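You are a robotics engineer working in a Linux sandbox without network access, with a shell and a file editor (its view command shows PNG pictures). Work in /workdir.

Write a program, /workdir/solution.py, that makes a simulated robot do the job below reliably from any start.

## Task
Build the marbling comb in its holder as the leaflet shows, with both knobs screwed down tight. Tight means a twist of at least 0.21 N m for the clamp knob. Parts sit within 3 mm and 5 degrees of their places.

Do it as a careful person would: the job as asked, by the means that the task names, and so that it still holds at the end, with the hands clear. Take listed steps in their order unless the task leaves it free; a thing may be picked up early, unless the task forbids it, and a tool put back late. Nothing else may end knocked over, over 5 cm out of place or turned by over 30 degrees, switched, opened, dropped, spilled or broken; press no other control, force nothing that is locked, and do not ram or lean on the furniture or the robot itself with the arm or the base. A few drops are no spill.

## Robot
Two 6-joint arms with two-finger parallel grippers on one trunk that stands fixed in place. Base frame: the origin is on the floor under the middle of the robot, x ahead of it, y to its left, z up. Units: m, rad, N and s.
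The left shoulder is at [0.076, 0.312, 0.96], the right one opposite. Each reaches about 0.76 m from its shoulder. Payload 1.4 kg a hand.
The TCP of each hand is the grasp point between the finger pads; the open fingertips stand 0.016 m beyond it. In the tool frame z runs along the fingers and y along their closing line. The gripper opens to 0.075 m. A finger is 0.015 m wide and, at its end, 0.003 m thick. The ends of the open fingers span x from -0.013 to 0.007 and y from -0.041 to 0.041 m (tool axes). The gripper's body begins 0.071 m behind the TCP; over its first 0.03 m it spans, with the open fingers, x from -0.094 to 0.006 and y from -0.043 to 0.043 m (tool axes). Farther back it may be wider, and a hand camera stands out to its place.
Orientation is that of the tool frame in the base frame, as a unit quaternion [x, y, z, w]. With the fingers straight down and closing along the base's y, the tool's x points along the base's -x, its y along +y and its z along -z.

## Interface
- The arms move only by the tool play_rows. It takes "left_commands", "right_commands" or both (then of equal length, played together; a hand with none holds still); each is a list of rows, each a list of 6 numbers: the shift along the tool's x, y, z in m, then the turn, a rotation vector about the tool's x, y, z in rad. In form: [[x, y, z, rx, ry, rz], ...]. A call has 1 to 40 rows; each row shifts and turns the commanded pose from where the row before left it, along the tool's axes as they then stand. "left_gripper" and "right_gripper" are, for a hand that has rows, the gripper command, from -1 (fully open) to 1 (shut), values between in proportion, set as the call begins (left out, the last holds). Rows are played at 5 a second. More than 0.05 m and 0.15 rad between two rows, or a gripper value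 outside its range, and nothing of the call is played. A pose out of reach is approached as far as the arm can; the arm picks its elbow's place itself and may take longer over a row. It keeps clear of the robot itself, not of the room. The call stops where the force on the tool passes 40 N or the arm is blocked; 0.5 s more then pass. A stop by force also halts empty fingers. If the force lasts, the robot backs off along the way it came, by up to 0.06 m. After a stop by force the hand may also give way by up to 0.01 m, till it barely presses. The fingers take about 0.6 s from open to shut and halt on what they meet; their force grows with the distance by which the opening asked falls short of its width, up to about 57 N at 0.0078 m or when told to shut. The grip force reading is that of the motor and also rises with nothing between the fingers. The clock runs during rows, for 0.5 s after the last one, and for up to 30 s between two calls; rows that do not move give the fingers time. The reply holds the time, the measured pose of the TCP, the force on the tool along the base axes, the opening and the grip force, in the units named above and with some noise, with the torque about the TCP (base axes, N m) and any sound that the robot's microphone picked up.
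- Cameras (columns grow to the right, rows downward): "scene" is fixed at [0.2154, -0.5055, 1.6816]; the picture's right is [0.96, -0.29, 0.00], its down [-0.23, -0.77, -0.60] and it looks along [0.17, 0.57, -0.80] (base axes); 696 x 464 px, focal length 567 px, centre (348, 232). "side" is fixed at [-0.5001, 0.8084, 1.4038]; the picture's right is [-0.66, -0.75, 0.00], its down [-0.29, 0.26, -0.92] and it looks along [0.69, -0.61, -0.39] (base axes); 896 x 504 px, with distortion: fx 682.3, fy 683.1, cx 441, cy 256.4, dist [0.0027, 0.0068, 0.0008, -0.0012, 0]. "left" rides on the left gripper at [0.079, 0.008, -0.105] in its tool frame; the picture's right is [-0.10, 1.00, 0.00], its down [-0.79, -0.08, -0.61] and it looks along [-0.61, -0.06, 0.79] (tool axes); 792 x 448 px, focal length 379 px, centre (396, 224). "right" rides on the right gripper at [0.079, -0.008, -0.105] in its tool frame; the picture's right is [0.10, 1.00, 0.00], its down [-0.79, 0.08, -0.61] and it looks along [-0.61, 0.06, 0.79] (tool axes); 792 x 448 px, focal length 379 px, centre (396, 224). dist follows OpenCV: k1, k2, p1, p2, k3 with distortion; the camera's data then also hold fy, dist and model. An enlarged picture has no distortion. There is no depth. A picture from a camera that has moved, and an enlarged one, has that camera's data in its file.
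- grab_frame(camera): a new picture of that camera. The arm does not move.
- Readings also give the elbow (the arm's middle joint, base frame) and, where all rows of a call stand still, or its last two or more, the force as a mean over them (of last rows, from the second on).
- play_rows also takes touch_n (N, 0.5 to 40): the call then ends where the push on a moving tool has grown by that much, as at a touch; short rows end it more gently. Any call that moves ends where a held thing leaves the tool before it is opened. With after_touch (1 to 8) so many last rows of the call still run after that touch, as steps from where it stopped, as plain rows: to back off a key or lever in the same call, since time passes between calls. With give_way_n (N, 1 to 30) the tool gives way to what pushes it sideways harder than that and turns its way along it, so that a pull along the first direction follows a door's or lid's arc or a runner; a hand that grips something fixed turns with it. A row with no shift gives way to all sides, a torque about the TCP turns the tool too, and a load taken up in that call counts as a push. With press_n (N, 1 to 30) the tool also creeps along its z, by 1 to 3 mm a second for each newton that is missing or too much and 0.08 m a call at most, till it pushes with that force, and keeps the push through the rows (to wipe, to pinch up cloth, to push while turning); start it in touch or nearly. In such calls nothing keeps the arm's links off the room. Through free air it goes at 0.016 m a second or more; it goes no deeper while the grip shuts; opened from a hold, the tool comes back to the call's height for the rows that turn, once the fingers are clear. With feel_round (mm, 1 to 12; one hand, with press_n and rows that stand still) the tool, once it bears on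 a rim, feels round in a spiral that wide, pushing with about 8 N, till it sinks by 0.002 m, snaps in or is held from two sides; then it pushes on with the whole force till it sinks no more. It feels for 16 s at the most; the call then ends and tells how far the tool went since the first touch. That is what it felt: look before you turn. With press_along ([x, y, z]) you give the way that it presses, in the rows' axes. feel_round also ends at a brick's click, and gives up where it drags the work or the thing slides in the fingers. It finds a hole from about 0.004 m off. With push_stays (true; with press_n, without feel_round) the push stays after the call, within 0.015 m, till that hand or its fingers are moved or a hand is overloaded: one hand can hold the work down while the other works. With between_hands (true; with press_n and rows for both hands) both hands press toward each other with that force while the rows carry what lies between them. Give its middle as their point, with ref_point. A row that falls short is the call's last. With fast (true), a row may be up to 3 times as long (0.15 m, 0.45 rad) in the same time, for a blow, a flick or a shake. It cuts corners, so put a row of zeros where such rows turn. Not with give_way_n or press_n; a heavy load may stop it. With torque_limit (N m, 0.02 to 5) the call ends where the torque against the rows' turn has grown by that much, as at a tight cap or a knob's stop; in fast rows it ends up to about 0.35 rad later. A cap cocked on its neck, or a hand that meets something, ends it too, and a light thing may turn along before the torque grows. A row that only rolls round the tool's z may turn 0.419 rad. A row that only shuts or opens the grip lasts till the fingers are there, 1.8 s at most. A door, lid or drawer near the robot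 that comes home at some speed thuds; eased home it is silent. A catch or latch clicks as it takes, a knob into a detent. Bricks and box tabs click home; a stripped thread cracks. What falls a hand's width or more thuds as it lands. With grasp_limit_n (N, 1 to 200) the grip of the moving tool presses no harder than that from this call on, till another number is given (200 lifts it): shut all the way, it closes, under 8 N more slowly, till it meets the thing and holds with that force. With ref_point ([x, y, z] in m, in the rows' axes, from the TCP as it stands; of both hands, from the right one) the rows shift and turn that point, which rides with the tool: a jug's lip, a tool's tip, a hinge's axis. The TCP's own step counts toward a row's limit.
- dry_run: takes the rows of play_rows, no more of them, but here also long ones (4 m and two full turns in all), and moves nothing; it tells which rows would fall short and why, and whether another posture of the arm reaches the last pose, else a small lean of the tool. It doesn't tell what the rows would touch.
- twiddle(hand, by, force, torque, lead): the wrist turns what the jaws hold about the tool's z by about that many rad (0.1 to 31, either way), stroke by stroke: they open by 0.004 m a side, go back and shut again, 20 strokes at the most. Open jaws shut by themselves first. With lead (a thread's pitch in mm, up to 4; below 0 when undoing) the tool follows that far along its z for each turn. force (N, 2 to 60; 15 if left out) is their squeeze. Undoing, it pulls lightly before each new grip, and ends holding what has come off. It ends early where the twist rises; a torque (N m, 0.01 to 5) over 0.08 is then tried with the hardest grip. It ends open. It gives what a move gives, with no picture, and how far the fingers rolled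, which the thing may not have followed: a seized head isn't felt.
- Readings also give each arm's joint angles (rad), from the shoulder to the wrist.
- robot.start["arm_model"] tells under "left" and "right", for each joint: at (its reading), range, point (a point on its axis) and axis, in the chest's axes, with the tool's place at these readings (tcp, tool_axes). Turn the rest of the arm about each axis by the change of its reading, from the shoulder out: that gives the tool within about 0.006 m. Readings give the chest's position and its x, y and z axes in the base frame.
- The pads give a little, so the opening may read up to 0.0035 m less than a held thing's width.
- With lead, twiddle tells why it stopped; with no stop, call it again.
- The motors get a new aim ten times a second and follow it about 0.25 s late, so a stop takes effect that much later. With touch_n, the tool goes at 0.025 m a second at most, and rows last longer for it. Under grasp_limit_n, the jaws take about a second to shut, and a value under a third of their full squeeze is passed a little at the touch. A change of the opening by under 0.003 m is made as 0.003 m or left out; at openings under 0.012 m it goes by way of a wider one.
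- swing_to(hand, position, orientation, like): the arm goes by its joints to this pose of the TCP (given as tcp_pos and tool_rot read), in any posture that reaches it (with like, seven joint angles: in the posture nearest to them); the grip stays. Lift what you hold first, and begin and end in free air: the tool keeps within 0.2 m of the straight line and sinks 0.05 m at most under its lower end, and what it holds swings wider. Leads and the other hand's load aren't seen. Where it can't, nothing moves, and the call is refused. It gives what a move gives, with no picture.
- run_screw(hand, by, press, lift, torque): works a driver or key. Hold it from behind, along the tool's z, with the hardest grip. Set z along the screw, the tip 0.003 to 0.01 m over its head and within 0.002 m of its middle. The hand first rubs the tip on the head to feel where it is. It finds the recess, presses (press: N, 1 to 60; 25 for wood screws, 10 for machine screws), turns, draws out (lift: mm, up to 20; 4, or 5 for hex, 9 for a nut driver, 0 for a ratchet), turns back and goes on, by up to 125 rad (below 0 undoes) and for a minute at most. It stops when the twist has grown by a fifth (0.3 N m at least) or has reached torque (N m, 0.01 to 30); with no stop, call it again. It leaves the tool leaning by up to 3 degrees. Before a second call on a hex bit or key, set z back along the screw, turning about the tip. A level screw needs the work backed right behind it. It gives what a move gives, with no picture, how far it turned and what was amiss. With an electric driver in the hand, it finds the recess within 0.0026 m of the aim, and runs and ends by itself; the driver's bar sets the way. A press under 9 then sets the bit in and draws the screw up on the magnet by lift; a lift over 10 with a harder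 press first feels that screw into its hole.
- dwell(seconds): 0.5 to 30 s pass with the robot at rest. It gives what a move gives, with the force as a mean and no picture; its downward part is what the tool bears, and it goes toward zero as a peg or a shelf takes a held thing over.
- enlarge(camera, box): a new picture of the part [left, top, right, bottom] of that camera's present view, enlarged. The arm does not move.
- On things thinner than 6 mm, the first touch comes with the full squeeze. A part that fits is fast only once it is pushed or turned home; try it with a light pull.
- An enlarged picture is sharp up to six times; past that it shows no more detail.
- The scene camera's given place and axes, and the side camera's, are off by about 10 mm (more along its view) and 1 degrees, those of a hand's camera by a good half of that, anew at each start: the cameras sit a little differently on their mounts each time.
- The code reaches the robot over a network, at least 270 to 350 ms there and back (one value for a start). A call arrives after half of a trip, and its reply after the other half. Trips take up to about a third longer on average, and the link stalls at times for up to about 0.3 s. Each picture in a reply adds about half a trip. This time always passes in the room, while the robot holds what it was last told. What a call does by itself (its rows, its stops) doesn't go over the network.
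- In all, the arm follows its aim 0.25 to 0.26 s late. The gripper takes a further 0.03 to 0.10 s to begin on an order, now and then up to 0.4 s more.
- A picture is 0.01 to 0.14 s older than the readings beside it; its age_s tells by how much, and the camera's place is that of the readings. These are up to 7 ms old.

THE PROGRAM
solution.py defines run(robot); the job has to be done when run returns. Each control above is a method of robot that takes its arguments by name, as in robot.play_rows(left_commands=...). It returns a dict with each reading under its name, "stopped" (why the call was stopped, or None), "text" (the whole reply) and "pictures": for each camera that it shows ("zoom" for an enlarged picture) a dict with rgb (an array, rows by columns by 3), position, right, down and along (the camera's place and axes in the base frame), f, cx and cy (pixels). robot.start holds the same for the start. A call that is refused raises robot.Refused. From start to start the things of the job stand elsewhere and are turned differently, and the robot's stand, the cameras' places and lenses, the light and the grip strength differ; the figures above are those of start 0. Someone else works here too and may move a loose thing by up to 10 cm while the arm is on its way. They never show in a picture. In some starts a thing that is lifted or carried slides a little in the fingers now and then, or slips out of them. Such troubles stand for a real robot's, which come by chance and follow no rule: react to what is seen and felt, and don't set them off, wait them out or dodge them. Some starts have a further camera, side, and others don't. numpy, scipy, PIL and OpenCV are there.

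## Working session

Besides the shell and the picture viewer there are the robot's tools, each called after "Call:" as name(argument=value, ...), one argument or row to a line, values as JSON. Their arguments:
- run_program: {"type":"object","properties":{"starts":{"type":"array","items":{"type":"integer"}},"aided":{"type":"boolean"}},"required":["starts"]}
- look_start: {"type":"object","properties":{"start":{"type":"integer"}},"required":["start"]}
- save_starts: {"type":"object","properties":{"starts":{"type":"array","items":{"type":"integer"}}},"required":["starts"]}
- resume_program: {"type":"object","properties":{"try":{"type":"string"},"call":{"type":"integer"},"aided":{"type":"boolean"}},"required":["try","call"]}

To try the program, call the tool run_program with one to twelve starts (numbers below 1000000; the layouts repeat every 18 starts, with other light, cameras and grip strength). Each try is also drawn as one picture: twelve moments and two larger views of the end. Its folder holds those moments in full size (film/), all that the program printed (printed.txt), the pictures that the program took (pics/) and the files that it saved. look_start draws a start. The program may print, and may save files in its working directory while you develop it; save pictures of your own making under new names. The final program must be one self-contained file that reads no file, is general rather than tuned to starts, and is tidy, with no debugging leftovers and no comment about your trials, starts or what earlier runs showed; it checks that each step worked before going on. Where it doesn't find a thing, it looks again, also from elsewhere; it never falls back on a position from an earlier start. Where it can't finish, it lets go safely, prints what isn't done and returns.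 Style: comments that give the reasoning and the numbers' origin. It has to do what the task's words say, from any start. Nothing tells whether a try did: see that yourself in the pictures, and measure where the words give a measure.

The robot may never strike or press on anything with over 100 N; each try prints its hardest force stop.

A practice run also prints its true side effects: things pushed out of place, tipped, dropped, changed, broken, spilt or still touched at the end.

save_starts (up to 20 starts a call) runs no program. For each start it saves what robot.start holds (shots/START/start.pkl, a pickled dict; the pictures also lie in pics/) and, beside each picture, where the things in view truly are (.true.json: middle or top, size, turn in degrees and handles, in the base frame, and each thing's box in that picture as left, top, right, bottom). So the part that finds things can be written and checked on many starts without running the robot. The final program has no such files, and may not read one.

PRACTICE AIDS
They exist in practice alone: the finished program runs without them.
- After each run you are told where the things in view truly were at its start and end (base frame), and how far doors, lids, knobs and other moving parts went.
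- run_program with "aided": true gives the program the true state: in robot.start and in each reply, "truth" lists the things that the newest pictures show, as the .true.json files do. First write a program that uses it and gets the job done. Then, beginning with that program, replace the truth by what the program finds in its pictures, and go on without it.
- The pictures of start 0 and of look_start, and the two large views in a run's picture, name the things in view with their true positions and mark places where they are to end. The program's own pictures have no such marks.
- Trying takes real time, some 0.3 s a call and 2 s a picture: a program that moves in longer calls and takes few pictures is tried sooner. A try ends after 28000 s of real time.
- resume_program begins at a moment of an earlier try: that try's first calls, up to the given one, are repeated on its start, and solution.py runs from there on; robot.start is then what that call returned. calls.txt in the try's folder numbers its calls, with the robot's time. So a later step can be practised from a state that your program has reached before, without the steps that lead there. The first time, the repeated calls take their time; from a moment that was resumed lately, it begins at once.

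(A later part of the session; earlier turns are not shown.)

```bash
cd /workdir; cat src/50_handling.py
```

```text
# ---------------------------------------------------------------- taking and setting down
# A grip is a part's pose in the tool frame. The camera rides under a hand that reaches out, so few
# grips suit both the place where a part lies and the one where it belongs: the planner tries them all,
# and has the part set down and taken anew if none does.

Grips = collections.namedtuple("Grips", "poses width firm fit")  # firm, fit: worth for carrying and for fitting, 0 to 1
Plan = collections.namedtuple("Plan", "score arm grip width tool stop")  # stop: the tool's pose for setting down, if need be


def pinches(width, depths, steepest):
    """Grips across a round part, its origin at given depths along the fingers, at all tilts from its axis."""
    tilt, depth = grid(np.r_[np.arange(-177.5, 25, 7.5), np.arange(25, 75, 2.5), np.arange(75, 180, 7.5)], depths).T
    poses = Pose(np.outer(depth * MM, UP), np.swapaxes(hand_turn(0, tilt * DEG), -1, -2))
    firm = 1 - 0.03 * (depth - depths[0])
    fit = np.where((tilt >= steepest) & (tilt < 75), firm - 0.6 * ((tilt - 45) * DEG) ** 2, 0)  # at 45 degrees the camera sees most
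    return Grips(poses, np.full(len(tilt), width * MM), firm, fit)


def edge_grips(width, offsets, heights):
    """Grips from above across a strip, at places along it, with the fingers' leading corner at given heights."""
    along, heading, tilt, z = grid(offsets, (-90, 90), np.arange(-10, 41, 10), heights).T
    R, corner = hand_turn(heading * DEG, tilt * DEG), np.outer(np.clip(tilt / 20, -1, 1), [6, 0, 0]) + 15.3 * UP
    poses = Pose((np.c_[0 * z, along, z] - (R @ corner[..., None])[..., 0]) * MM, R).inv
    firm = 1 - 0.3 * (along / offsets[-1]) ** 2 - 0.3 * (tilt * DEG) ** 2 - 0.04 * (z - heights[0])
    return Grips(poses, np.full(len(z), width * MM), firm, firm)


def face_grips(underside, top, across):
    """Grips on a strip from its near side, with a level hand and one finger above the other."""
    along, heading, roll = grid((-30, 0, 30), np.arange(-50, 51, 10), (-90, 90)).T
    R = hand_turn(heading * DEG, 90 * DEG) @ about(2, roll * DEG)
    poses = Pose((np.outer(along, [0, 1, 0]) + [across, 0, (underside + top) / 2]) * MM, R).inv
    fit = 1 - 0.1 * (along / 30) ** 2 - 0.3 * (heading * DEG) ** 2
    return Grips(poses, np.full(len(fit), (top - underside) * MM), fit, fit)


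GRIPS = {THICK: pinches(12, (7, 10.5, 14), 25), THIN: pinches(12, (7, 10.5, 14), 25), PEG: pinches(16, (7, 10, 12.5), 25),
         KNOB: pinches(29.6, (5, 8), 25),
         CORK: edge_grips(44, np.arange(-140, 141, 20), (-8.5, -3.3)),  # the second is for a cork on the bare table
         CLAMP: edge_grips(HANDLE_WIDTH, np.arange(-60, 61, 20), (4, 10))}
FACE_GRIPS = {CORK: face_grips(-CORK_THICKNESS, 0, -6), CLAMP: face_grips(-CLAMP_THICKNESS, HANDLE_HEIGHT, -2)}
SQUEEZE = {THICK: 20, THIN: 20, PEG: 25, KNOB: 25, CORK: 25, CLAMP: 50}  # N
PLAY = 10 * MM  # the fingers open this much wider than a part
HOVER = 25 * MM * UP
HANDS_APART = 65 * MM  # along a strip that both hands hold
HEADINGS = np.arange(0, 360, 10) * DEG


def standing(thing):
    return thing.pose.R[2, 2] > 0.9


def stances(thing):
    """Poses that the closing fingers make a part take, with their closing line level, and how little each turns it."""
    p, axis = thing.pose.p, thing.pose.R[:, 2]
    if thing.shape in THICKNESS:  # within 5 degrees, the pads right it
        return thing.pose @ Pose(R=about(1, np.array([0, -4]) * DEG)), np.array([1, 0.8])
    if standing(thing) and thing.shape is not KNOB:
        return level(p, HEADINGS), np.ones(len(HEADINGS))
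    if standing(thing):
        flat, skew = grid(np.arange(8) * np.pi / 4, np.array([-12, 0, 12]) * DEG).T
        return level(p, thing.pose.yaw + flat + skew), 1 - 3 * skew ** 2
    spin, skew = grid((0, np.pi), np.arange(-24, 25, 8) * DEG).T
    return Pose(p, about(2, bearing(axis) + skew) @ about(1, np.arccos(axis[2])) @ about(2, spin)), 1 - 2.5 * skew ** 2


def in_own_axes(pose, spread):
    """A spread (three shifts in mm, three turns in degrees) along a pose's own axes."""
    return np.kron(np.eye(2), pose.R) * np.maximum(spread, 0.01) * np.repeat([MM, DEG], 3)


def best_of(views, thing, guesses, spread, others, by_colour=True):
    """The best fit of a part from several guesses at its pose. A knob fits well at any turn, so all are tried for it."""
    fits = []
    for guess in guesses:
        fits.append(locate(views, thing.at(guess), in_own_axes(guess, spread), others, by_colour=by_colour, tries=4))
        if fits[-1].share > 0.88 and thing.shape is not KNOB:
            break
    return max(fits, key=lambda fit: fit.score)


class Handler(Bench):
    """Takes parts up and sets them down."""

    def find(self, shape):
        for thing in self.loose:
            if thing.shape is shape:
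                return thing
        raise Trouble(f"no {shape.name} is in sight")

    def nearest(self, thing):
        return min(self.arms.values(), key=lambda arm: norm(thing.pose.p - arm.base))

    # ------------------------------------------------------------ planning; scores run from 0 (impossible) to 1

    def reach(self, arm, poses, lift):
        """How well an arm reaches tool poses, and `lift` above them."""
        leeway = np.minimum(arm.leeway(poses), arm.leeway(poses + lift * UP))
        return np.clip(leeway / 0.25, 0, 1) * (1 - 0.08 * arm.joints(poses)[..., 4] ** 2)

    def room(self, arm, poses, openings, lift, without=()):
        """How much room a hand has to come down to tool poses from `lift` above."""
        score = np.ones(len(poses.p))
        for height in sorted({0, lift / 3, lift}):
            good = score > 0
            if good.any():
                gaps = self.clearance(arm, poses[good] + height * UP, openings[good], without)
                score[good] = np.clip((gaps - MM) / (3.5 * MM), 0, score[good])
        return score

    def rate(self, arm, grips, poses, worth, openings, lift, without=()):
        """For each grip on a part that may be at any of the poses: the best score, times `worth`, and its tool pose."""
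        tools = poses[None] @ grips.inv[:, None]
        bound, rows = self.reach(arm, tools, lift) * worth, np.arange(len(grips.p))
        score, choice = np.zeros(len(rows)), np.zeros(len(rows), int)
        for column in np.argsort(-bound).T:  # room is slow to reckon, so only where it can matter
            due = np.flatnonzero(bound[rows, column] > score + 0.02)
            if len(due):
                found = bound[due, column[due]] * self.room(arm, tools[due, column[due]], openings[due], lift, without)
                better = due[found > score[due]]
                score[better], choice[better] = found[found > score[due]], column[better]
        return score, tools[rows, choice]

    def stops(self, thing):
        """Where a part can be set down to be taken anew: for each place, the poses that are alike to the fingers."""
        others = self.things([thing])
        if thing.shape in THICKNESS:  # on its own half of the rack, or on the table in front of that
            own = 38 if thing.shape is CORK else -38
            spots = np.r_[grid([own], np.arange(-48, 49, 16), [RACK_HEIGHT]), grid((-95, -125), (-50, 0, 50), [0])] * MM
            poses = self.find(RACK).pose @ level(spots[:, None] + THICKNESS[thing.shape] * UP, np.array([0, np.pi]))
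            poses = poses[(self.holder.pose.inv @ poses.p[:, 0])[:, 0] > TABLE_FRONT + 0.04]
            points, others = poses[:, 0] @ thing.shape.skin[::3], [other for other in others if other.shape is not RACK]
            return poses[np.min([other.distance(points).min(-1) for other in others], 0) > 5 * MM]
        spots = self.holder.pose @ grid(np.arange(TABLE_FRONT + 0.05, 0.01, 0.015), np.arange(-0.45, 0.46, 0.015), [0.008 - BAR_HEIGHT])
        free, chosen = np.min([other.distance(spots) for other in others], 0).clip(0, 0.055), []
        free -= 0.03 * np.min([norm(spots - arm.base) for arm in self.arms.values()], 0)
        while len(chosen) < 14 and free.max() > 0.008:
            chosen.append(spots[free.argmax()] * [1, 1, 0] + self.table * UP)
            free[norm(spots - spots[free.argmax()]) < 0.07] = 0
        if thing.shape is KNOB:  # raised on an empty block, it can be taken by a flatter hand
            chosen += [block.pose @ (-40 * MM * np.sign(block.pose.R[0, 1]) * np.eye(3)[1]) for block in self.loose if block.shape is BLOCK]
        rests = [poses[worth == 1] for poses, worth in (stances(thing.at(rest)) for rest in LYING[thing.shape])]
        poses = Pose([rest.p + at for at in chosen for rest in rests], [rest.R for _ in chosen for rest in rests])
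        points = poses[:, 0] @ thing.shape.skin[::10] + 0.011 * UP
        return poses[np.min([other.distance(points).min(-1) for other in others], 0) > 0.01]

    def fitting(self, thing, goals, lift):
        """For each arm and grip: how well it brings a part to one of the goal poses."""
        grips = GRIPS[thing.shape]
        return np.array([self.rate(arm, grips.poses, goals, grips.fit[:, None], grips.width + PLAY - 2 * MM, lift, [thing])[0]
                         for arm in self.arms.values()])

    def stowing(self, arm, thing, holds, widths):
        """For each grip: how well the arm sets a part down with it, not far from where it is, and the tool's pose for that."""
        places = self.stops(thing)
        places = Pose(places.p.reshape(-1, 3), places.R.reshape(-1, 3, 3))
        if not len(places.p):
            return np.zeros(len(widths)), None
        if thing.shape in THICKNESS:
            worth = 1 - 3 * norm(places.p - self.find(RACK).pose.p)
        else:
            worth = 1 / (1 + norm(places.p - thing.pose.p))
        return self.rate(arm, holds, places, worth, widths + PLAY, 0.04, [thing])

    def movable(self, thing):
        """For each arm and grip: how well it sets a part down somewhere."""
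        grips = GRIPS[thing.shape]
        return np.array([self.stowing(arm, thing, grips.poses, grips.width)[0] * grips.firm for arm in self.arms.values()])

    def plan(self, thing, onward, stops=3):
        """How to take a part so that, with as few stops as can be, it ends in an arm and grip that `onward` scores well."""
        grips, arms = GRIPS[thing.shape], list(self.arms.values())
        openings, (poses, worth) = grips.width + PLAY, stances(thing)
        best, via, table = None, None, None
        for count in range(stops + 1):
            takes = [self.rate(arm, grips.poses, poses, worth * value[:, None], openings, 0.04, [thing]) for arm, value in zip(arms, onward)]
            scores = np.array([score for score, _ in takes])
            a, g = np.unravel_index(scores.argmax(), scores.shape)
            if scores[a, g] > (1.25 * best.score if best else 0):
                best = Plan(scores[a, g], arms[a], grips.poses[g], grips.width[g], takes[a][1][g], via and via[a][g])
            if count == stops or best and best.score > 0.4:
                return best
            if table is None:  # how well each arm, with each grip, sets the part down at each stop or takes it there
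                places = self.stops(thing)
                if not len(places.p):
                    return best
                tools = places[None] @ grips.poses.inv[:, None, None]
                table = np.array([self.reach(arm, tools, 0.04) for arm in arms])
                table[table < 0.3] = 0
                for arm, score in zip(arms, table):
                    due = np.nonzero(score)
                    score[due] *= self.room(arm, tools[due], openings[due[0]], 0, [thing])
            there = (table * onward[..., None, None]).max((0, 1, 3)) * (1 - 0.2 * norm(places.p[:, 0] - thing.pose.p))
            both = (np.sqrt(table) * there[:, None]).reshape(onward.shape + (-1,))
            onward = both.max(-1) * grips.firm
            via = [tools[(np.arange(len(choice)),) + np.unravel_index(choice, table.shape[2:])] for choice in both.argmax(-1)]

    # ------------------------------------------------------------ doing

    def view_of(self, arm, thing, near=None, opening=0.0, strayed=0.0, shun=None):
        """Goes and takes a picture of a part from close by, and of the table as far round it as it may have `strayed`."""
        shape, strip = thing.shape, thing.shape in THICKNESS
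        points = thing.pose @ (shape.skin[::len(shape.skin) // 30] if strip else shape.patches[0][1])
        if strayed:
            points = np.r_[points, thing.pose.p + ring(0.6 * strayed / MM, 0)]
        self.go(arm, self.viewpoint(arm, points, opening, near, shun, [thing]), None if arm.load else opening, hold=2)
        return arm.look(thing.pose @ (-0.01 * UP), 0.42 if strip else 0.13 + 2 * strayed)

    def identify(self, view, thing, strayed, others, by_colour=True):
        """The best fit of a loose part in a view, up to `strayed` from where it was."""
        shape, pose, slip = thing.shape, thing.pose, 2 if by_colour else 0.4 * GIRTH[thing.shape] / MM

        def moved(x):
            return thing.pose.turned(x[..., 2:] * UP, thing.pose.p) + x * [1, 1, 0]

        def likeness(x):  # what is known to be another part of its kind does not count
            twins = sum(norm(moved(x).p - other.pose.p) < 0.02 for other in others if other.shape is shape)
            return colour_match(view, moved(x), shape.patches) - norm(x[:, :2]) - twins

        if strayed:
            pose = moved(anneal(likeness, [strayed, strayed, np.pi])[0])
        if shape in THICKNESS:
            guesses = sorted(strip_rests(thing, self.table), key=lambda rest: norm((rest.minus(pose) * [1, 1, 1, 0.03, 0.03, 0])))
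            guesses, spread = guesses + [pose], [3, 4, 1.5, 0.4, 1.5, 0.7]
        elif shape is KNOB:
            guesses, spread = [pose @ level((0, 0, 0), a * DEG) for a in (0, 22.5)], [slip, slip, 0.7, 0.3, 0.3, 6]
        elif standing(thing):
            guesses, spread = [pose], [2, 2, 0.7, 1.5, 1.5, 0]
        else:  # from afar the head is found more surely than the way that the shaft points
            guesses = [pose.turned(a * DEG * UP, pose.p) for a in (0, 45, -45, 90, -90, 135, -135, 180)]
            spread = [0.7, slip, slip, 9, slip - 1, 0]
        best = best_of([view], thing, guesses, spread, others, by_colour)
        colour = colour_match(view, best.pose, shape.patches[:1], unseen=0.6)
        note("inspect", shape.name, round(best.share, 2), best.count, round(colour, 2), (best.pose.minus(thing.pose) / UNITS).round(1), "at", (self.holder.pose.inv @ best.pose.p / MM + 71 * UP).round(1), strayed)  # DEV
        keep(view, thing.at(best.pose))  # DEV
        return best._replace(share=best.share - 0.19 * (colour < 0.15 or best.count < 40))

    def inspect(self, arm, thing, near=None, opening=0.0, strayed=0.0):
        """Finds a loose part anew. One that lies alone is sought farther round if need be, and then from elsewhere."""
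        alone, eye = thing.shape is KNOB or thing.shape in LYING and not standing(thing), None
        for wider in (0, 0.07)[:1 + alone]:
            view = self.view_of(arm, thing, None if wider else near, opening, strayed + wider, eye)
            others, eye = self.things([thing]) + ([arm.held()] if arm.load else []), view.pose.p
            fits = [self.identify(view, thing, strayed + wider, others)]
            if alone and fits[0].share < 0.88:  # gloss and shadow shift the colours, so this goes by the edges in the end
                fits.append(self.identify(view, thing, strayed + wider + 0.03, others, by_colour=False))
            best = max(fits, key=lambda fit: fit.share)
            if best.share > 0.66:
                thing.pose = best.pose
                return
        self.misses.append(thing)
        raise Trouble(f"a {thing.shape.name} is not where it was")

    def descend(self, arm, pose, point=0.01 * UP, within=0.9 * MM, up=UP):
        """Comes straight down to a tool pose that is under the hand, and settles a point of the tool there."""
        def gap():
            return arm.pose @ point - pose @ point

        arm.settle(pose + gap() @ up * up, point, (2 * MM, 5 * MM), 2)
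        for _ in range(3):  # the joints' friction can pass for a touch
            if not arm.line(arm.aim_for(pose + 2 * MM * up), pace=0.3, hold=2, touch_n=12):
                break
        if norm(gap()) < 8 * MM:
            arm.settle(pose, point, (within, 0.9 * MM), 5)
        if norm(gap()) > within + 3 * MM:
            raise Trouble(f"something is in the way of the {arm.side} hand")

    def grasp(self, arm, shape, width, squeeze):
        arm.play([], 0.0, hold=3, grasp_limit_n=squeeze)
        note("took", shape.name, round(width / MM, 1), round(arm.opening / MM, 1))  # DEV
        if abs(arm.opening - width + 1.2 * MM) > min(3 * MM, width / 2):  # the pads give a little
            arm.play([], max(width, arm.opening) + PLAY, hold=3)
            raise Trouble(f"the {arm.side} fingers missed a {shape.name}")
        arm.width = arm.opening

    def hover(self, arm, thing, tool, opening, above):
        """Brings the open fingers right over a part, by sight. Returns the tool's pose for taking it.

        The joints' play leaves a hand up to 4 mm to one side, and a knob that one finger meets first tips over.
        """
        self.go(arm, tool + above, opening, hold=2)
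        for _ in range(4):
            point = tool @ (0.01 * UP)
            view = arm.look(point, 0.15)
            fit = locate([view], thing, [1.5 * MM, 1.5 * MM, MM] + [0.5 * DEG] * 3, self.things([thing]), point, by_colour=False, tries=2)
            shift = fit.pose @ (thing.pose.inv @ point) - point
            note("hover", round(fit.share, 2), fit.count, (shift / MM).round(1), (tool.R.T @ (arm.pose.p - tool.p - shift - above) / MM).round(1))  # DEV
            keep(view, thing.at(fit.pose))  # DEV
            if fit.share < 0.7:
                if colour_match(view, thing.pose, thing.shape.patches[:1], unseen=0.6) < 0.08:
                    raise Trouble(f"a {thing.shape.name} has been moved")
                break
            thing.pose, tool = thing.pose + shift, tool + shift
            if abs((arm.pose.p - tool.p - above) @ tool.R[:, 1]) < (1.2 if thing.shape is KNOB else 2.2) * MM:
                break
            arm.line(arm.aim_for(tool + above), hold=2)
        return tool

    def take(self, thing, plan):
        arm, above = plan.arm, 0.035 * thing.pose.R[:, 2] if thing.shape is CLAMP else HOVER  # along its tall handle
        self.descend(arm, self.hover(arm, thing, plan.tool, plan.width + PLAY, above), up=unit(above))
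        try:
            self.grasp(arm, thing.shape, plan.width, SQUEEZE[thing.shape])
        except Trouble:
            self.misses.append(thing)
            raise
        self.loose.remove(thing)
        arm.load = thing.at(plan.grip)
        arm.rise(0.04, pace=0.3)
        arm.check_load()

    def let_go(self, arm, rise=0.03):
        """Opens the fingers and draws them away. Returns the part, where the hand left it."""
        thing, height = arm.held(), arm.pose.p[2] + rise + HANDLE_HEIGHT * MM * (arm.load.shape is CLAMP)
        arm.play([], arm.width + PLAY, hold=3)
        arm.load = None
        arm.rise(height - arm.pose.p[2], pace=0.4, hold=1)
        return thing

    def set_down(self, arm, tool):
        rest = tool @ arm.load.pose
        self.go(arm, tool + HOVER, hold=1)
        with contextlib.suppress(Trouble):  # a part that has slid in the fingers touches down early
            self.descend(arm, tool + 3 * MM * UP, within=1.5 * MM)
        arm.line(arm.command(arm.pose + -4.5 * MM * UP), hold=2)  # with no strain left that would make the hand jump
        arm.check_load()
        self.loose.append(self.let_go(arm).at(rest))
        return self.loose[-1]

    def put_away(self, arm):
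        """Sets down whatever a hand holds, and returns it."""
        thing = arm.held()
        if thing.shape in THICKNESS and abs(arm.load.pose.R[1, 2]) > 0.7:  # a hand that holds it by its faces can't get low enough
            grips, taker = GRIPS[thing.shape], self.other(arm)
            apart = SIDE[taker.side] * (grips.poses.inv.p[:, 1] - arm.load.pose.inv.p[1]) > HANDS_APART
            best = (self.stowing(taker, thing, grips.poses, grips.width)[0] * grips.firm * apart).argmax()
            arm = self.hand_over(arm, grips.poses[best], grips.width[best])
        score, tools = self.stowing(arm, thing, arm.load.pose[None], np.array([arm.width]))
        return self.set_down(arm, tools[0] if score[0] else self.lowering(arm))

    def lowering(self, arm):
        """Where no usual rest is in reach: a tool pose with the held part just over the table, as flat as can be."""
        x, y, heading, tilt, roll = RANDOM.uniform([TABLE_FRONT + 0.07, -0.42, -2, -0.7, -1.6], [0, 0.42, 2, 1.3, 1.6], (20000, 5)).T
        skin = arm.load.shape.skin[::len(arm.load.shape.skin) // 30]
        parts = Pose(self.holder.pose @ np.c_[x, y, 0 * x], hand_turn(heading, tilt) @ about(2, roll) @ arm.load.pose.R)
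        heights = (parts @ skin)[..., 2]
        parts = (parts + np.outer(self.table + 2 * MM - heights.min(1), UP))[np.argsort(np.ptp(heights, axis=1))]
        parts = parts[self.reach(arm, parts @ arm.load.pose.inv, 0.03) > 0.3]
        parts = parts[np.min([thing.distance(parts @ skin).min(-1) for thing in self.things()], 0) > 0.015]
        tools = parts @ arm.load.pose.inv
        tools = tools[self.room(arm, tools, np.full(len(tools.p), arm.width + PLAY), 0.03) > 0.5]
        if not len(tools.p):
            raise Trouble(f"the {arm.side} hand finds no place for a {arm.load.shape.name}")
        return tools[0]

    def meeting(self, giver, holds, grip):
        """A pose in the air where a strip that one hand `holds` can be taken by the other with a grip."""
        taker = self.other(giver)
        x, y, z, yaw = RANDOM.uniform([0.3, -0.25, 0.9, -0.8], [0.55, 0.25, 1.03, 0.8], (6000, 4)).T
        places, back = level(np.c_[x, y, z], yaw), Pose(-0.05 * UP)
        leeway = np.min([arm.leeway(places @ own.inv @ step) for arm, own in ((giver, holds), (taker, grip)) for step in (Pose(), back)], 0)
        best = np.argsort(0.1 * np.abs(yaw) + 0.3 * np.abs(y) - 0.5 * x - np.minimum(leeway, 0.25))[:800]
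        best = best[leeway[best] > 0.05]
        for (arm, own), step in itertools.product(((giver, holds), (taker, grip)), (Pose(), back)):
            best = best[self.clearance(arm, places[best] @ own.inv @ step, 0.07) > 0.025]
        if not len(best):
            raise Trouble("the hands find no place to meet")
        note("meeting", places.p[best[0]], round(yaw[best[0]] / DEG), leeway[best[0]].round(2))  # DEV
        return places[best[0]]

    def hand_over(self, giver, grip, width):
        """Passes a strip to the other hand, which takes it with a grip. Returns that arm."""
        taker, strip, back = self.other(giver), giver.load, Pose(-0.05 * UP)
        self.go(giver, self.meeting(giver, strip.pose, grip) @ strip.pose.inv, pace=0.7, hold=2)
        giver.check_load()
        tool = giver.held().pose @ grip.inv
        self.at_work.add(taker)
        self.go(taker, tool @ back, width + 0.028, hold=1)
        taker.line(taker.aim_for(tool), pace=0.4, hold=2)
        taker.settle(tool, within=(1.5 * MM, 1.5 * MM), tries=2)
        try:
            if norm(taker.pose.p - tool.p) > 5 * MM:
                raise Trouble(f"the {taker.side} hand does not get to the {strip.shape.name}")
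            self.grasp(taker, strip.shape, width, SQUEEZE[CLAMP])
        except Trouble:
            taker.line(taker.aim @ back, pace=0.3)
            self.park(taker)
            raise
        taker.load, giver.load = strip.at(grip), None
        giver.play([], giver.width + 0.016, hold=3)
        giver.line(giver.aim @ back, pace=0.5)
        self.park(giver)
        return taker
```

```bash
cd /workdir; cat src/55_raking.py src/25_parts.py; cat build.py dev/ev.sh dev/ed.py
```

```text
# ---------------------------------------------------------------- raking
# No grip reaches a part that lies behind the holder or more than about 0.64 m from an arm. The clamp bar does,
# held by the end of its handle and hung upright from a level hand. Its lower end is called the blade here; the
# blade's frame has its origin in the middle of the near lower edge, x pointing away from the hand and z up.

BLADE = grid((0, CLAMP_THICKNESS), np.linspace(-22, 22, 7), (0, 30, 60, 90)) * MM
BLADE_HEIGHTS = {THICK: (4, 7), THIN: (4, 7), PEG: (4, 7), KNOB: (5, 13)}  # mm: it must meet a head about its middle
CHANGE_OF_HANDS = 0.3  # as much toil as raking so many metres
CELLS_X, CELLS_Y = np.arange(0.3, 0.9, 0.01), np.arange(-0.62, 0.62, 0.01)  # of charts over the table
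Stroke = collections.namedtuple("Stroke", "score tool path lift end")  # path: the tool's shifts; end: where the part should get to


def read_off(chart, points):
    cells = (points[..., :2] - [CELLS_X[0], CELLS_Y[0]]) / 0.01
    return map_coordinates(chart.reshape(len(CELLS_X), -1), np.moveaxis(cells, -1, 0), order=1, mode="nearest")


def slide(free, points):
    """Parts that are pushed into something slide along it. `free` charts how far they are from touching."""
    outward = unit(np.stack([read_off(free, points + d) - read_off(free, points - d) for d in 2 * MM * np.eye(3)], -1))
    return points - outward * np.minimum(read_off(free, points), 0)[..., None]


def hung(holds):
    """The tool's pose in the blade's frame, with the end of the bar that is on the camera's side downward."""
    upright = np.array([[0, 0, -1], [1, 0, 0], [0, -1, 0]]) @ about(2, np.pi * (holds.R[0, 1] < 0))
    return Pose(STRIP_END * MM * UP, upright) @ holds.inv


class Fetcher(Handler):
    """Gets parts into a hand from wherever they lie."""

    def toil(self, thing, takers):
        """Charts the room that a part has, and for each arm how far it must rake it till one of the takers gets it easily.

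        A part moves square to the blade, and an arm can't turn the blade every way: some places are dead ends.
        """
        cells, girth = grid(CELLS_X, CELLS_Y, [self.table + 4 * MM]), GIRTH[thing.shape]
        others = [other for other in self.things([thing]) if other.shape is not CLAMP]
        free, *higher = (np.min([other.distance(cells + (z - 4) * MM * UP) for other in others], 0)
                         for z in (4, BLADE_HEIGHTS[thing.shape][1], 65))
        free = np.minimum(free, TABLE_SIDE - 0.04 - np.abs((self.holder.pose.inv @ cells)[:, 1])) - girth
        near, toil = np.flatnonzero((free > -0.015) & (norm(cells - thing.pose.p) < 0.4)), np.full(len(cells), 2.0)
        for arm in takers:
            out = (cells - arm.base)[:, :2]
            due = near[(norm(out[near]) < 0.6) & (free[near] + girth > 0.03)]
            tools = Pose(cells[due] + 0.014 * UP, hand_turn(bearing(out[due]), 40 * DEG))
            due = due[self.clearance(arm, tools, 0.04, [thing]) > 3 * MM]
            toil[due] = np.minimum(toil[due], 2 * (norm(out[due]) - 0.45).clip(0))  # the nearer, the more grips there are
        starts, ends, costs = slide(free, cells[near]), [], []
        for yaw, pushing in grid(np.arange(-120, 121, 10) * DEG, (0, 1)):
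            behind = level(starts, yaw + np.pi * pushing)  # its x points from the part to the blade
            ends.append(slide(free, starts - 0.01 * behind.R[..., 0]))
            room = [read_off(np.min(higher, 0), behind @ grid((girth, girth + 0.02), y + np.linspace(-0.022, 0.022, 5), [0])).min(-1)
                    for y in (-0.013, 0, 0.013)]
            able = (np.max(room, 0) > 3 * MM) & (norm(ends[-1] - starts) > 8 * MM)  # pushed more squarely into a wall, it jams
            tools = Pose(behind @ np.array([girth + CLAMP_THICKNESS * MM * pushing, 0, 0]) + 0.22 * UP, hand_turn(yaw, 90 * DEG))
            cost = 0.01 * (1 + pushing / 2) * np.interp(free[near], (0, 0.015), (1.5, 1))
            costs.append([np.where(able & (arm.leeway(tools) > 0.1), cost, 2) for arm in self.arms.values()])
        toils, ends, costs = np.array([toil, toil]), np.array(ends), np.swapaxes(costs, 0, 1)
        for _ in range(60):
            for toil, cost in zip(toils, costs):
                toil[near] = np.minimum(toil[near], (cost + read_off(toil, ends)).min(0))
            toils = np.minimum(toils, toils[::-1] + CHANGE_OF_HANDS)
        return free, dict(zip(self.arms.values(), toils))

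    def try_strokes(self, arm, holds, thing, free, toil, strokes):
        """For strokes given as rows of numbers: their worth, the tool's first poses and shifts, and where the part gets to."""
        yaw, lean, roll, aside, height, gap, skew, length, face = strokes.T
        start, pushing = np.r_[thing.pose.p[:2], self.table], face < 0.25
        way, run_up = (about(2, yaw + np.pi * ~pushing + by)[..., 0] for by in (0, skew))  # it may come at the part aslant
        first = start - way * GIRTH[thing.shape] - run_up * gap[:, None] + np.outer(height, UP)
        blades = level(first, yaw) @ Pose(R=about(1, lean) @ about(0, roll)) @ Pose(np.c_[-CLAMP_THICKNESS * MM * pushing, aside, 0 * aside])
        tools, track_ = blades @ hung(holds), [np.tile(slide(free, start[None]), (len(yaw), 1))]
        for _ in range(8):
            track_.append(slide(free, track_[-1] + way * length[:, None] / 8))
        paths, ends = np.swapaxes(np.array(track_) - track_[0] + run_up * gap[:, None], 0, 1), track_[-1]
        leeway = np.minimum(arm.leeway(tools), arm.leeway(tools + paths[:, -1]))
        # Any stroke has some worth, as it turns a part that lies awkwardly.
        worth = (read_off(toil, start[None]) - read_off(toil, ends) + 0.01).clip(0) * (leeway / 0.15).clip(0, 1)
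        worth *= (1 - 1200 * aside ** 2 - 6 * roll ** 2 - 2 * lean ** 2 - 0.1 * skew ** 2) * (norm(np.diff(paths, axis=1)).min(1) > 0.1 * length)
        due = np.flatnonzero(worth > 0)
        points, others = blades[due] @ BLADE, [other for other in self.things([thing]) if other.shape is not CLAMP]
        gaps = np.minimum(points[..., 2].min(-1) - self.table + MM, thing.distance(points).min(-1) - 2 * MM)
        for shifts in [0 * paths[due, 0]] + list(np.swapaxes(paths[due, ::2], 0, 1)):
            for other in (other for other in others if other.distance(start[None])[0] < 0.18):
                on = np.flatnonzero(gaps > 3 * MM)
                gaps[on] = np.minimum(gaps[on], other.distance(points[on] + shifts[on, None]).min(-1))
        worth[due] *= ((gaps - 3 * MM) / (4 * MM)).clip(0, 1)
        return worth, tools, paths, ends + thing.pose.p - start

    def stroke(self, arm, holds, thing, free, toil, count=30000):
        """The best of many random strokes and of others like the good ones, with either face of the blade, or None."""
        low, high = BLADE_HEIGHTS[thing.shape]
        least = np.array([-2.1, -0.2, -0.16, -0.015, low * MM, 0.008, -0.8, 0.015, 0])
        most = np.array([2.1, 0.1, 0.16, 0.015, high * MM, 0.022 + norm(thing.shape.tip), 0.8, 0.11, 1])
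        load, without = Thing(CLAMP, holds), [thing] + [other for other in self.loose if other.shape is CLAMP]
        strokes = RANDOM.uniform(least, most, (count, 9))
        for spread in (0.1, 0.05, 0):
            worth, tools, paths, ends = self.try_strokes(arm, holds, thing, free, toil, strokes)
            order = np.argsort(-worth)[:min(count // 60, np.sum(worth > 0))]
            for share in (0, 1):
                order = order[self.clearance(arm, tools[order] + share * paths[order, -1], HANDLE_WIDTH * MM, without) > 3 * MM]
            if not len(order):
                return None
            alike = RANDOM.normal(strokes[order[:count // 300]].repeat(30, 0), spread * (most - least))
            strokes = np.r_[strokes[order], alike.clip(least, most)]
        for best in np.r_[order[:10], order[10::len(order) // 20 + 1]]:
            tool, path, lifts = tools[best], paths[best], np.array([0.035, 0.06, 0.09, 0.125])
            along = tool + np.r_[0 * path[:1], path[2::3]]
            if self.clearance(arm, along, HANDLE_WIDTH * MM, without, load).min() > 2 * MM:
                # It comes straight down, and goes straight up again, from where it is well clear of all.
                above = along[::3][None] + lifts[:, None, None] * UP
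                gaps = np.array([self.clearance(arm, poses, HANDLE_WIDTH * MM, without, load).min() for poses in above])
                gaps = np.minimum(gaps, 0.018) * (arm.leeway(above).min(-1) > 0.02) * np.cumprod(gaps > 2 * MM)
                if gaps.max() > 0:
                    return Stroke(worth[best], tool, path, lifts[gaps.argmax()], ends[best])
        return None

    def raking(self, thing, free, toils):
        """For each arm and grip on the clamp bar: how well it rakes a part. The longer the bar hangs, the better."""
        grips, scores, worths = GRIPS[CLAMP], self.movable(self.find(CLAMP)), {}
        ahead = np.array([read_off(toil, thing.pose.p[None]) for toil in toils.values()])
        note("toil", ahead.ravel().round(2))  # DEV
        for (arm, toil), score in zip(toils.items(), scores):
            for k in np.flatnonzero(score):
                tool = hung(grips.poses[k])
                kind = arm, round(tool.p[2] / 0.02), round(tool.R[2, 2], 1)
                if kind not in worths:
                    stroke = tool.p[2] > 0.16 and self.stroke(arm, grips.poses[k], thing, free, toil, 9000)
                    worths[kind] = min(1, 10 * stroke.score) * (tool.p[2] / 0.23) ** 2 if stroke else 0
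                score[k] *= worths[kind]
        return scores * np.exp(8 * (ahead.min() - ahead))

    def rake(self, thing, onward):
        """Rakes a part, stroke by stroke, until it can be taken well or the other arm has to go on."""
        free, toils = self.toil(thing, [arm for arm, scores in zip(self.arms.values(), onward) if scores.any()])
        arm = self.fetch(self.find(CLAMP), self.raking(thing, free, toils))
        for _ in range(8):
            stroke = self.stroke(arm, arm.load.pose, thing, free, toils[arm])
            if stroke is None:
                break
            blade = hung(arm.load.pose).inv.p
            note("STROKE", arm.side, round(stroke.score, 3), (self.holder.pose.inv @ stroke.tool @ blade / MM + 71 * UP).round(), (stroke.path[-1] / MM).round(), round(bearing(stroke.tool.R[:, 2]) / DEG), stroke.lift, "to", (self.holder.pose.inv @ stroke.end / MM)[:2].round())  # DEV
            self.go(arm, stroke.tool + stroke.lift * UP, hold=1)
            self.descend(arm, stroke.tool, blade, 2 * MM)
            arm.play([arm.aim_for(stroke.tool + shift) for shift in [stroke.path[0] / 2, *stroke.path]], hold=2, touch_n=10)
            note("raked", ((arm.pose @ blade - stroke.tool @ blade - stroke.path[-1]) / MM).round(1))  # DEV
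            arm.shift(-6 * MM * unit(stroke.path[-1]), hold=1)
            arm.rise(stroke.lift, pace=0.3)
            arm.check_load()
            thing.pose = thing.pose + 0.75 * (stroke.end - thing.pose.p)
            self.inspect(arm, thing, arm.pose, arm.opening, norm(stroke.end - thing.pose.p) + 0.025)
            plan = self.plan(thing, onward)
            gain = read_off(toils[arm] - toils[self.other(arm)], thing.pose.p[None])[0]
            if plan and plan.score > 0.3 or gain > 0.98 * CHANGE_OF_HANDS:
                break
        self.put_away(arm)

    def fetch(self, thing, onward):
        """Gets a part into a hand, in a way that `onward` scores well. Returns the arm."""
        rakings = 2 * (thing.shape in LYING and any(other.shape is CLAMP for other in self.loose))
        for _ in range(7):
            plan = self.plan(thing, onward)
            if plan:
                self.inspect(plan.arm, thing, plan.tool, plan.width + PLAY)
            else:
                self.inspect(self.nearest(thing), thing)
            plan = self.plan(thing, onward)
            if rakings and not (plan and plan.score > 0.15):
                rakings -= 1
                self.rake(thing, onward)
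                continue
            if plan is None:
                raise Trouble(f"a {thing.shape.name} is out of reach")
            note("PLAN", thing.shape.name, plan.arm.side, round(plan.score, 2), plan.grip.inv.p / MM, (turn_vector(plan.grip.R) / DEG).round(), plan.stop and plan.stop.p)  # DEV
            self.take(thing, plan)
            if plan.stop is None:
                return plan.arm
            thing = self.set_down(plan.arm, plan.stop)
        raise Trouble(f"a {thing.shape.name} does not stay as it is set down")


# ---------------------------------------------------------------- the kit
# Sizes are in mm, from fitting each part's outline to calibrated pictures.

# Tints are log(red/green), log(green/blue) and log(green), each relative to the neutral surfaces;
# the second triple is how far shading and reflections move them.
COLOURS = {
    "pale wood": ((0.18, 0.33, -0.1), (0.05, 0.07, 0.35)),
    "wood": ((0.28, 0.38, -0.25), (0.08, 0.11, 0.4)),
    "dark wood": ((0.30, 0.22, -0.9), (0.09, 0.09, 0.4)),
    "neutral": ((0.0, 0.0, -0.1), (0.06, 0.07, 0.4)),
    "paper": ((0.01, 0.02, 0.4), (0.08, 0.1, 0.2)),
    "red": ((0.96, 0.02, -0.88), (0.24, 0.13, 0.7)),
    "blue": ((-0.47, -0.39, -0.45), (0.18, 0.12, 0.5)),
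    "yellow": ((0.11, 1.05, -0.05), (0.09, 0.33, 0.5)),
    "black": ((0.0, -0.02, -1.2), (0.1, 0.12, 0.45)),
}


def ring(radius, z, count=12):
    return np.c_[polygon(radius, count), np.full(count, z)] * MM


def board(half_x, half_y, z=0):
    """Patches of a wooden rectangle: wood just within its rim and none just beyond."""
    def rim(x, y):
        return np.r_[grid((-x, x), np.arange(-y, y, 12), [z]), grid(np.arange(-x, x, 4), (-y, y), [z])] * MM
    return [("wood", rim(half_x - 6, half_y - 6)), ("not wood", rim(half_x + 12, half_y + 12))]


# The pin bar's frame: origin in the middle of its top, x away from the robot, y along the bar.
BAR_HEIGHT = 71 * MM
TABLE_FRONT, TABLE_SIDE = -0.288, 0.52  # the table's edges in this frame
TABLE_BACK = 0.2  # and how far back on it anything can be reached
STUD_Y, STUD_HEIGHT = 128, 38.7
STUD_TOPS = grid([0], (-STUD_Y, STUD_Y), [STUD_HEIGHT]) * MM
THICK_HOLES = [(12.5, 34 * (k + 0.5), 0) for k in range(-3, 3)]
THIN_HOLES = [(-12.5, 34 * k, 0) for k in range(-3, 4)]
PEG_HOLES = [(0, 153 * s, 0) for s in (-1, 1)]
BAR = Shape("pin bar", [box((-25.1, 25.1), (-180.1, 180.1), (-12, 0))]
            + [Rod(2.9, (0, STUD_HEIGHT), (0, s * STUD_Y), rims=(False, False), step=2) for s in (-1, 1)]
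            + [Hole(c, r) for holes, r in ((THICK_HOLES, 2.56), (THIN_HOLES, 1.64), (PEG_HOLES, 4.08)) for c in holes])
HOLDER = Shape("holder", BAR.solids + [box((-39.5, 39.5), (-199.6, 199.6), (-71, -64.8), 10)]
               + [box((-35.6, 35.6), (s * 166.7, s * 189.7), (-64.8, -2.4)) for s in (-1, 1)], [
    ("pale wood", grid((-20, 0, 20), np.linspace(-172, 172, 12), [0]) * MM),
    ("dark wood", np.r_[grid([-33], np.linspace(-190, 190, 14), [-65]), grid([-35], (-178, 178), (-50, -30, -10)),
                        grid((-20, 0, 20), (-185, 185), [-2])] * MM),
    ("neutral", np.r_[grid([-50], np.linspace(-190, 190, 12), [-71]), grid((-30, 0, 30), (-210, 210), [-2])] * MM)])

HEAD = 11  # the height of a pin's or peg's head; their origin is in the middle of the head, the tip below it


def headed(name, colour, head, shaft, blunt, length, point=5):
    """A pin or peg from the radii of its head, shaft and very tip, its length and the length of its point."""
    top, tip = HEAD / 2, HEAD / 2 - length
    shape = Shape(name, [Rod(head, (-top, top - 0.8), step=0.6),
                         Rod((head, head - 0.8), (top - 0.8, top), rims=(False, True), step=0.6),
                         Rod(shaft, (tip + point, -top), rims=(False, False)),
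                         Rod((blunt, shaft), (tip, tip + point), rims=(True, False), step=0.3)],
                  [(colour, np.r_[ring(head - 2.5, 3, 6), ring(head - 2.5, -3, 6)]),
                   ("not " + colour, np.r_[ring(head + 6, 0, 10), grid([0], [0], (-top - 9, top + 9)) * MM])])
    shape.colour, shape.head, shape.tip = colour, head * MM, tip * MM * UP
    return shape


THICK = headed("thick pin", "red", 6, 2.48, 0.6, 61)
THIN = headed("thin pin", "blue", 6, 1.5, 0.6, 61)
PEG = headed("guide peg", "yellow", 8, 4, 0.9, 43)
PEG.patches += [("wood", grid([0], [0], np.linspace(-30, -14, 5)) * MM), ("not wood", grid([0], (-11, 11), (-28, -16)) * MM)]

# A knob's origin is in the middle of its octagonal grip, under which sits a round boss.
KNOB = Shape("knob", [Prism(polygon(14.78 * MM, 8), -6 * MM, 6 * MM, MM), Hole((0, 0, 6), 3.28),
                      Rod(8, (-12, -6), rims=(True, False))],
             [("black", np.r_[ring(11, 4), ring(6, 0, 6)]), ("not black", ring(27, 0))])
KNOB.tip = -12 * MM * UP

GIRTH = {THICK: 7 * MM, THIN: 7 * MM, PEG: 9 * MM, KNOB: 16 * MM}  # how near a lying part's origin comes to a wall

# The origin of the strips and of a pin block is in the middle of their top face. The clamp bar's edges are
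# rounded, so that it looks a little smaller than the fingers find it.
CORK_THICKNESS, CLAMP_THICKNESS, HANDLE_WIDTH, HANDLE_HEIGHT, STRIP_END = 4, 12, 18, 28, 168
STRIP_HOLES = [Hole((0, s * STUD_Y, 0), 3.6) for s in (-1, 1)]
STRIP_PATCHES = board(22, STRIP_END) + [("not wood", np.array([hole.centre for hole in STRIP_HOLES])),
                                        ("wood", np.vstack([hole.centre + ring(6.5, 0, 6) for hole in STRIP_HOLES]))]
CORK = Shape("cork strip", [box((-22, 22), (-STRIP_END, STRIP_END), (-CORK_THICKNESS, 0), 1.2)] + STRIP_HOLES, STRIP_PATCHES)
CLAMP = Shape("clamp bar", [box((-21.8, 21.8), (-167.7, 167.7), (-11.4, 0), 1.5), box((-8.4, 8.4), (-73.6, 73.6), (0, 27), 4)]
              + STRIP_HOLES, STRIP_PATCHES)
STRIP = Shape("strip", CORK.solids, STRIP_PATCHES[:2])  # either of them, seen from afar
THICKNESS = {CORK: CORK_THICKNESS * MM, CLAMP: CLAMP_THICKNESS * MM}
BLOCK = Shape("pin block", [box((-36, 36), (-76, 76), (-26, 0), 4)], board(36, 76))
RACK_HEIGHT = 12
RACK = Shape("rack", [box((-63.5, 63.5), (s * 95, s * 107), (0, RACK_HEIGHT), 3) for s in (-1, 1)]
             + [box((-8, 8), (-95, 95), (0, 3), 4)])

# The leaflet's frame lies in its face, x across it and z up along it; it leans back from its foot.
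LEAFLET_LEAN = 30 * DEG
LEAFLET = Shape("leaflet", [box((0, 1.5), (-210, 210), (0, 330), 8)],
                [("paper", np.r_[grid([0], (-205, 205), np.arange(10, 320, 20)), grid([0], np.arange(-200, 201, 20), (4, 14))] * MM),
                 ("not paper", np.r_[grid([0], (-222, 222), np.arange(10, 320, 20)), grid([-9], np.arange(-200, 201, 20), [-8])] * MM)])
LEAFLET.skin = grid([0], np.linspace(-210, 210, 36), np.linspace(0, 330, 28)) * MM  # no fingertip comes near it

# A counter 0.9 m high stands just off the table's near left corner; in the pin bar's frame, with 15 mm to spare.
COUNTER = Shape("counter", [box((-600, -255), (520, 760), (-71, 105))])
COUNTER.skin = COUNTER.skin[np.unique((COUNTER.skin / (10 * MM)).round(), axis=0, return_index=True)[1]]

KIT = {CORK: 1, CLAMP: 1, BLOCK: 2, THICK: 6, THIN: 7, PEG: 2, KNOB: 2}
"""build.py [extra.py] -> solution.py and dev/sol.py ; build.py final -> stripped"""
import sys, glob
files=sorted(glob.glob('/workdir/src/[0-9]*.py'))
args=sys.argv[1:]
text=''.join(open(f).read() for f in files)
open('/workdir/dev/sol.py','w').write(text)
if args==['final']:
    text=''.join(l for l in text.splitlines(True) if not l.rstrip().endswith('# DEV'))
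elif args==['lib']: sys.exit()
else:
    import base64,pickle
    for a in args:
        if a.endswith('.pkl'): text+=f'\nSTATE=_pickle.loads(__import__("base64").b64decode({base64.b64encode(open(a,"rb").read())!r}))\n'; print('resume at call',pickle.load(open(a,'rb'))['calls'])
        else: text+='\n'+open(a).read()
open('/workdir/solution.py','w').write(text)
#!/bin/bash
# ev.sh RUN START [from] [to]: events with the number of the last view
sed -n "/${3:-CHECKPOINT survey}/,/${4:-^END}/p" /workdir/runs/$1_start$2/log.txt | grep -E "^(STEP|TROUBLE|GIVEN|inspect|took|STROKE|raked|hover|view |ROOM|END|PLAN|seated|strip|${X:-zzz})" | grep -v "took knob 31" | sed -E 's/persist:[0-9]+\///' | tr -s ' ' | cut -c1-${W:-125} | awk '/^view /{v=$2; next} {print v": "$0}'
def sub(f,a,b,n=1):
    f='/workdir/src/'+f; s=open(f).read(); assert s.count(a)>=1,(f,a); open(f,'w').write(s.replace(a,b) if n==0 else s.replace(a,b,n))
def between(f,a,b,new):
    f='/workdir/src/'+f; s=open(f).read(); i=s.index(a); j=s.index(b,i) if b else len(s); open(f,'w').write(s[:i]+new+s[j:])
```

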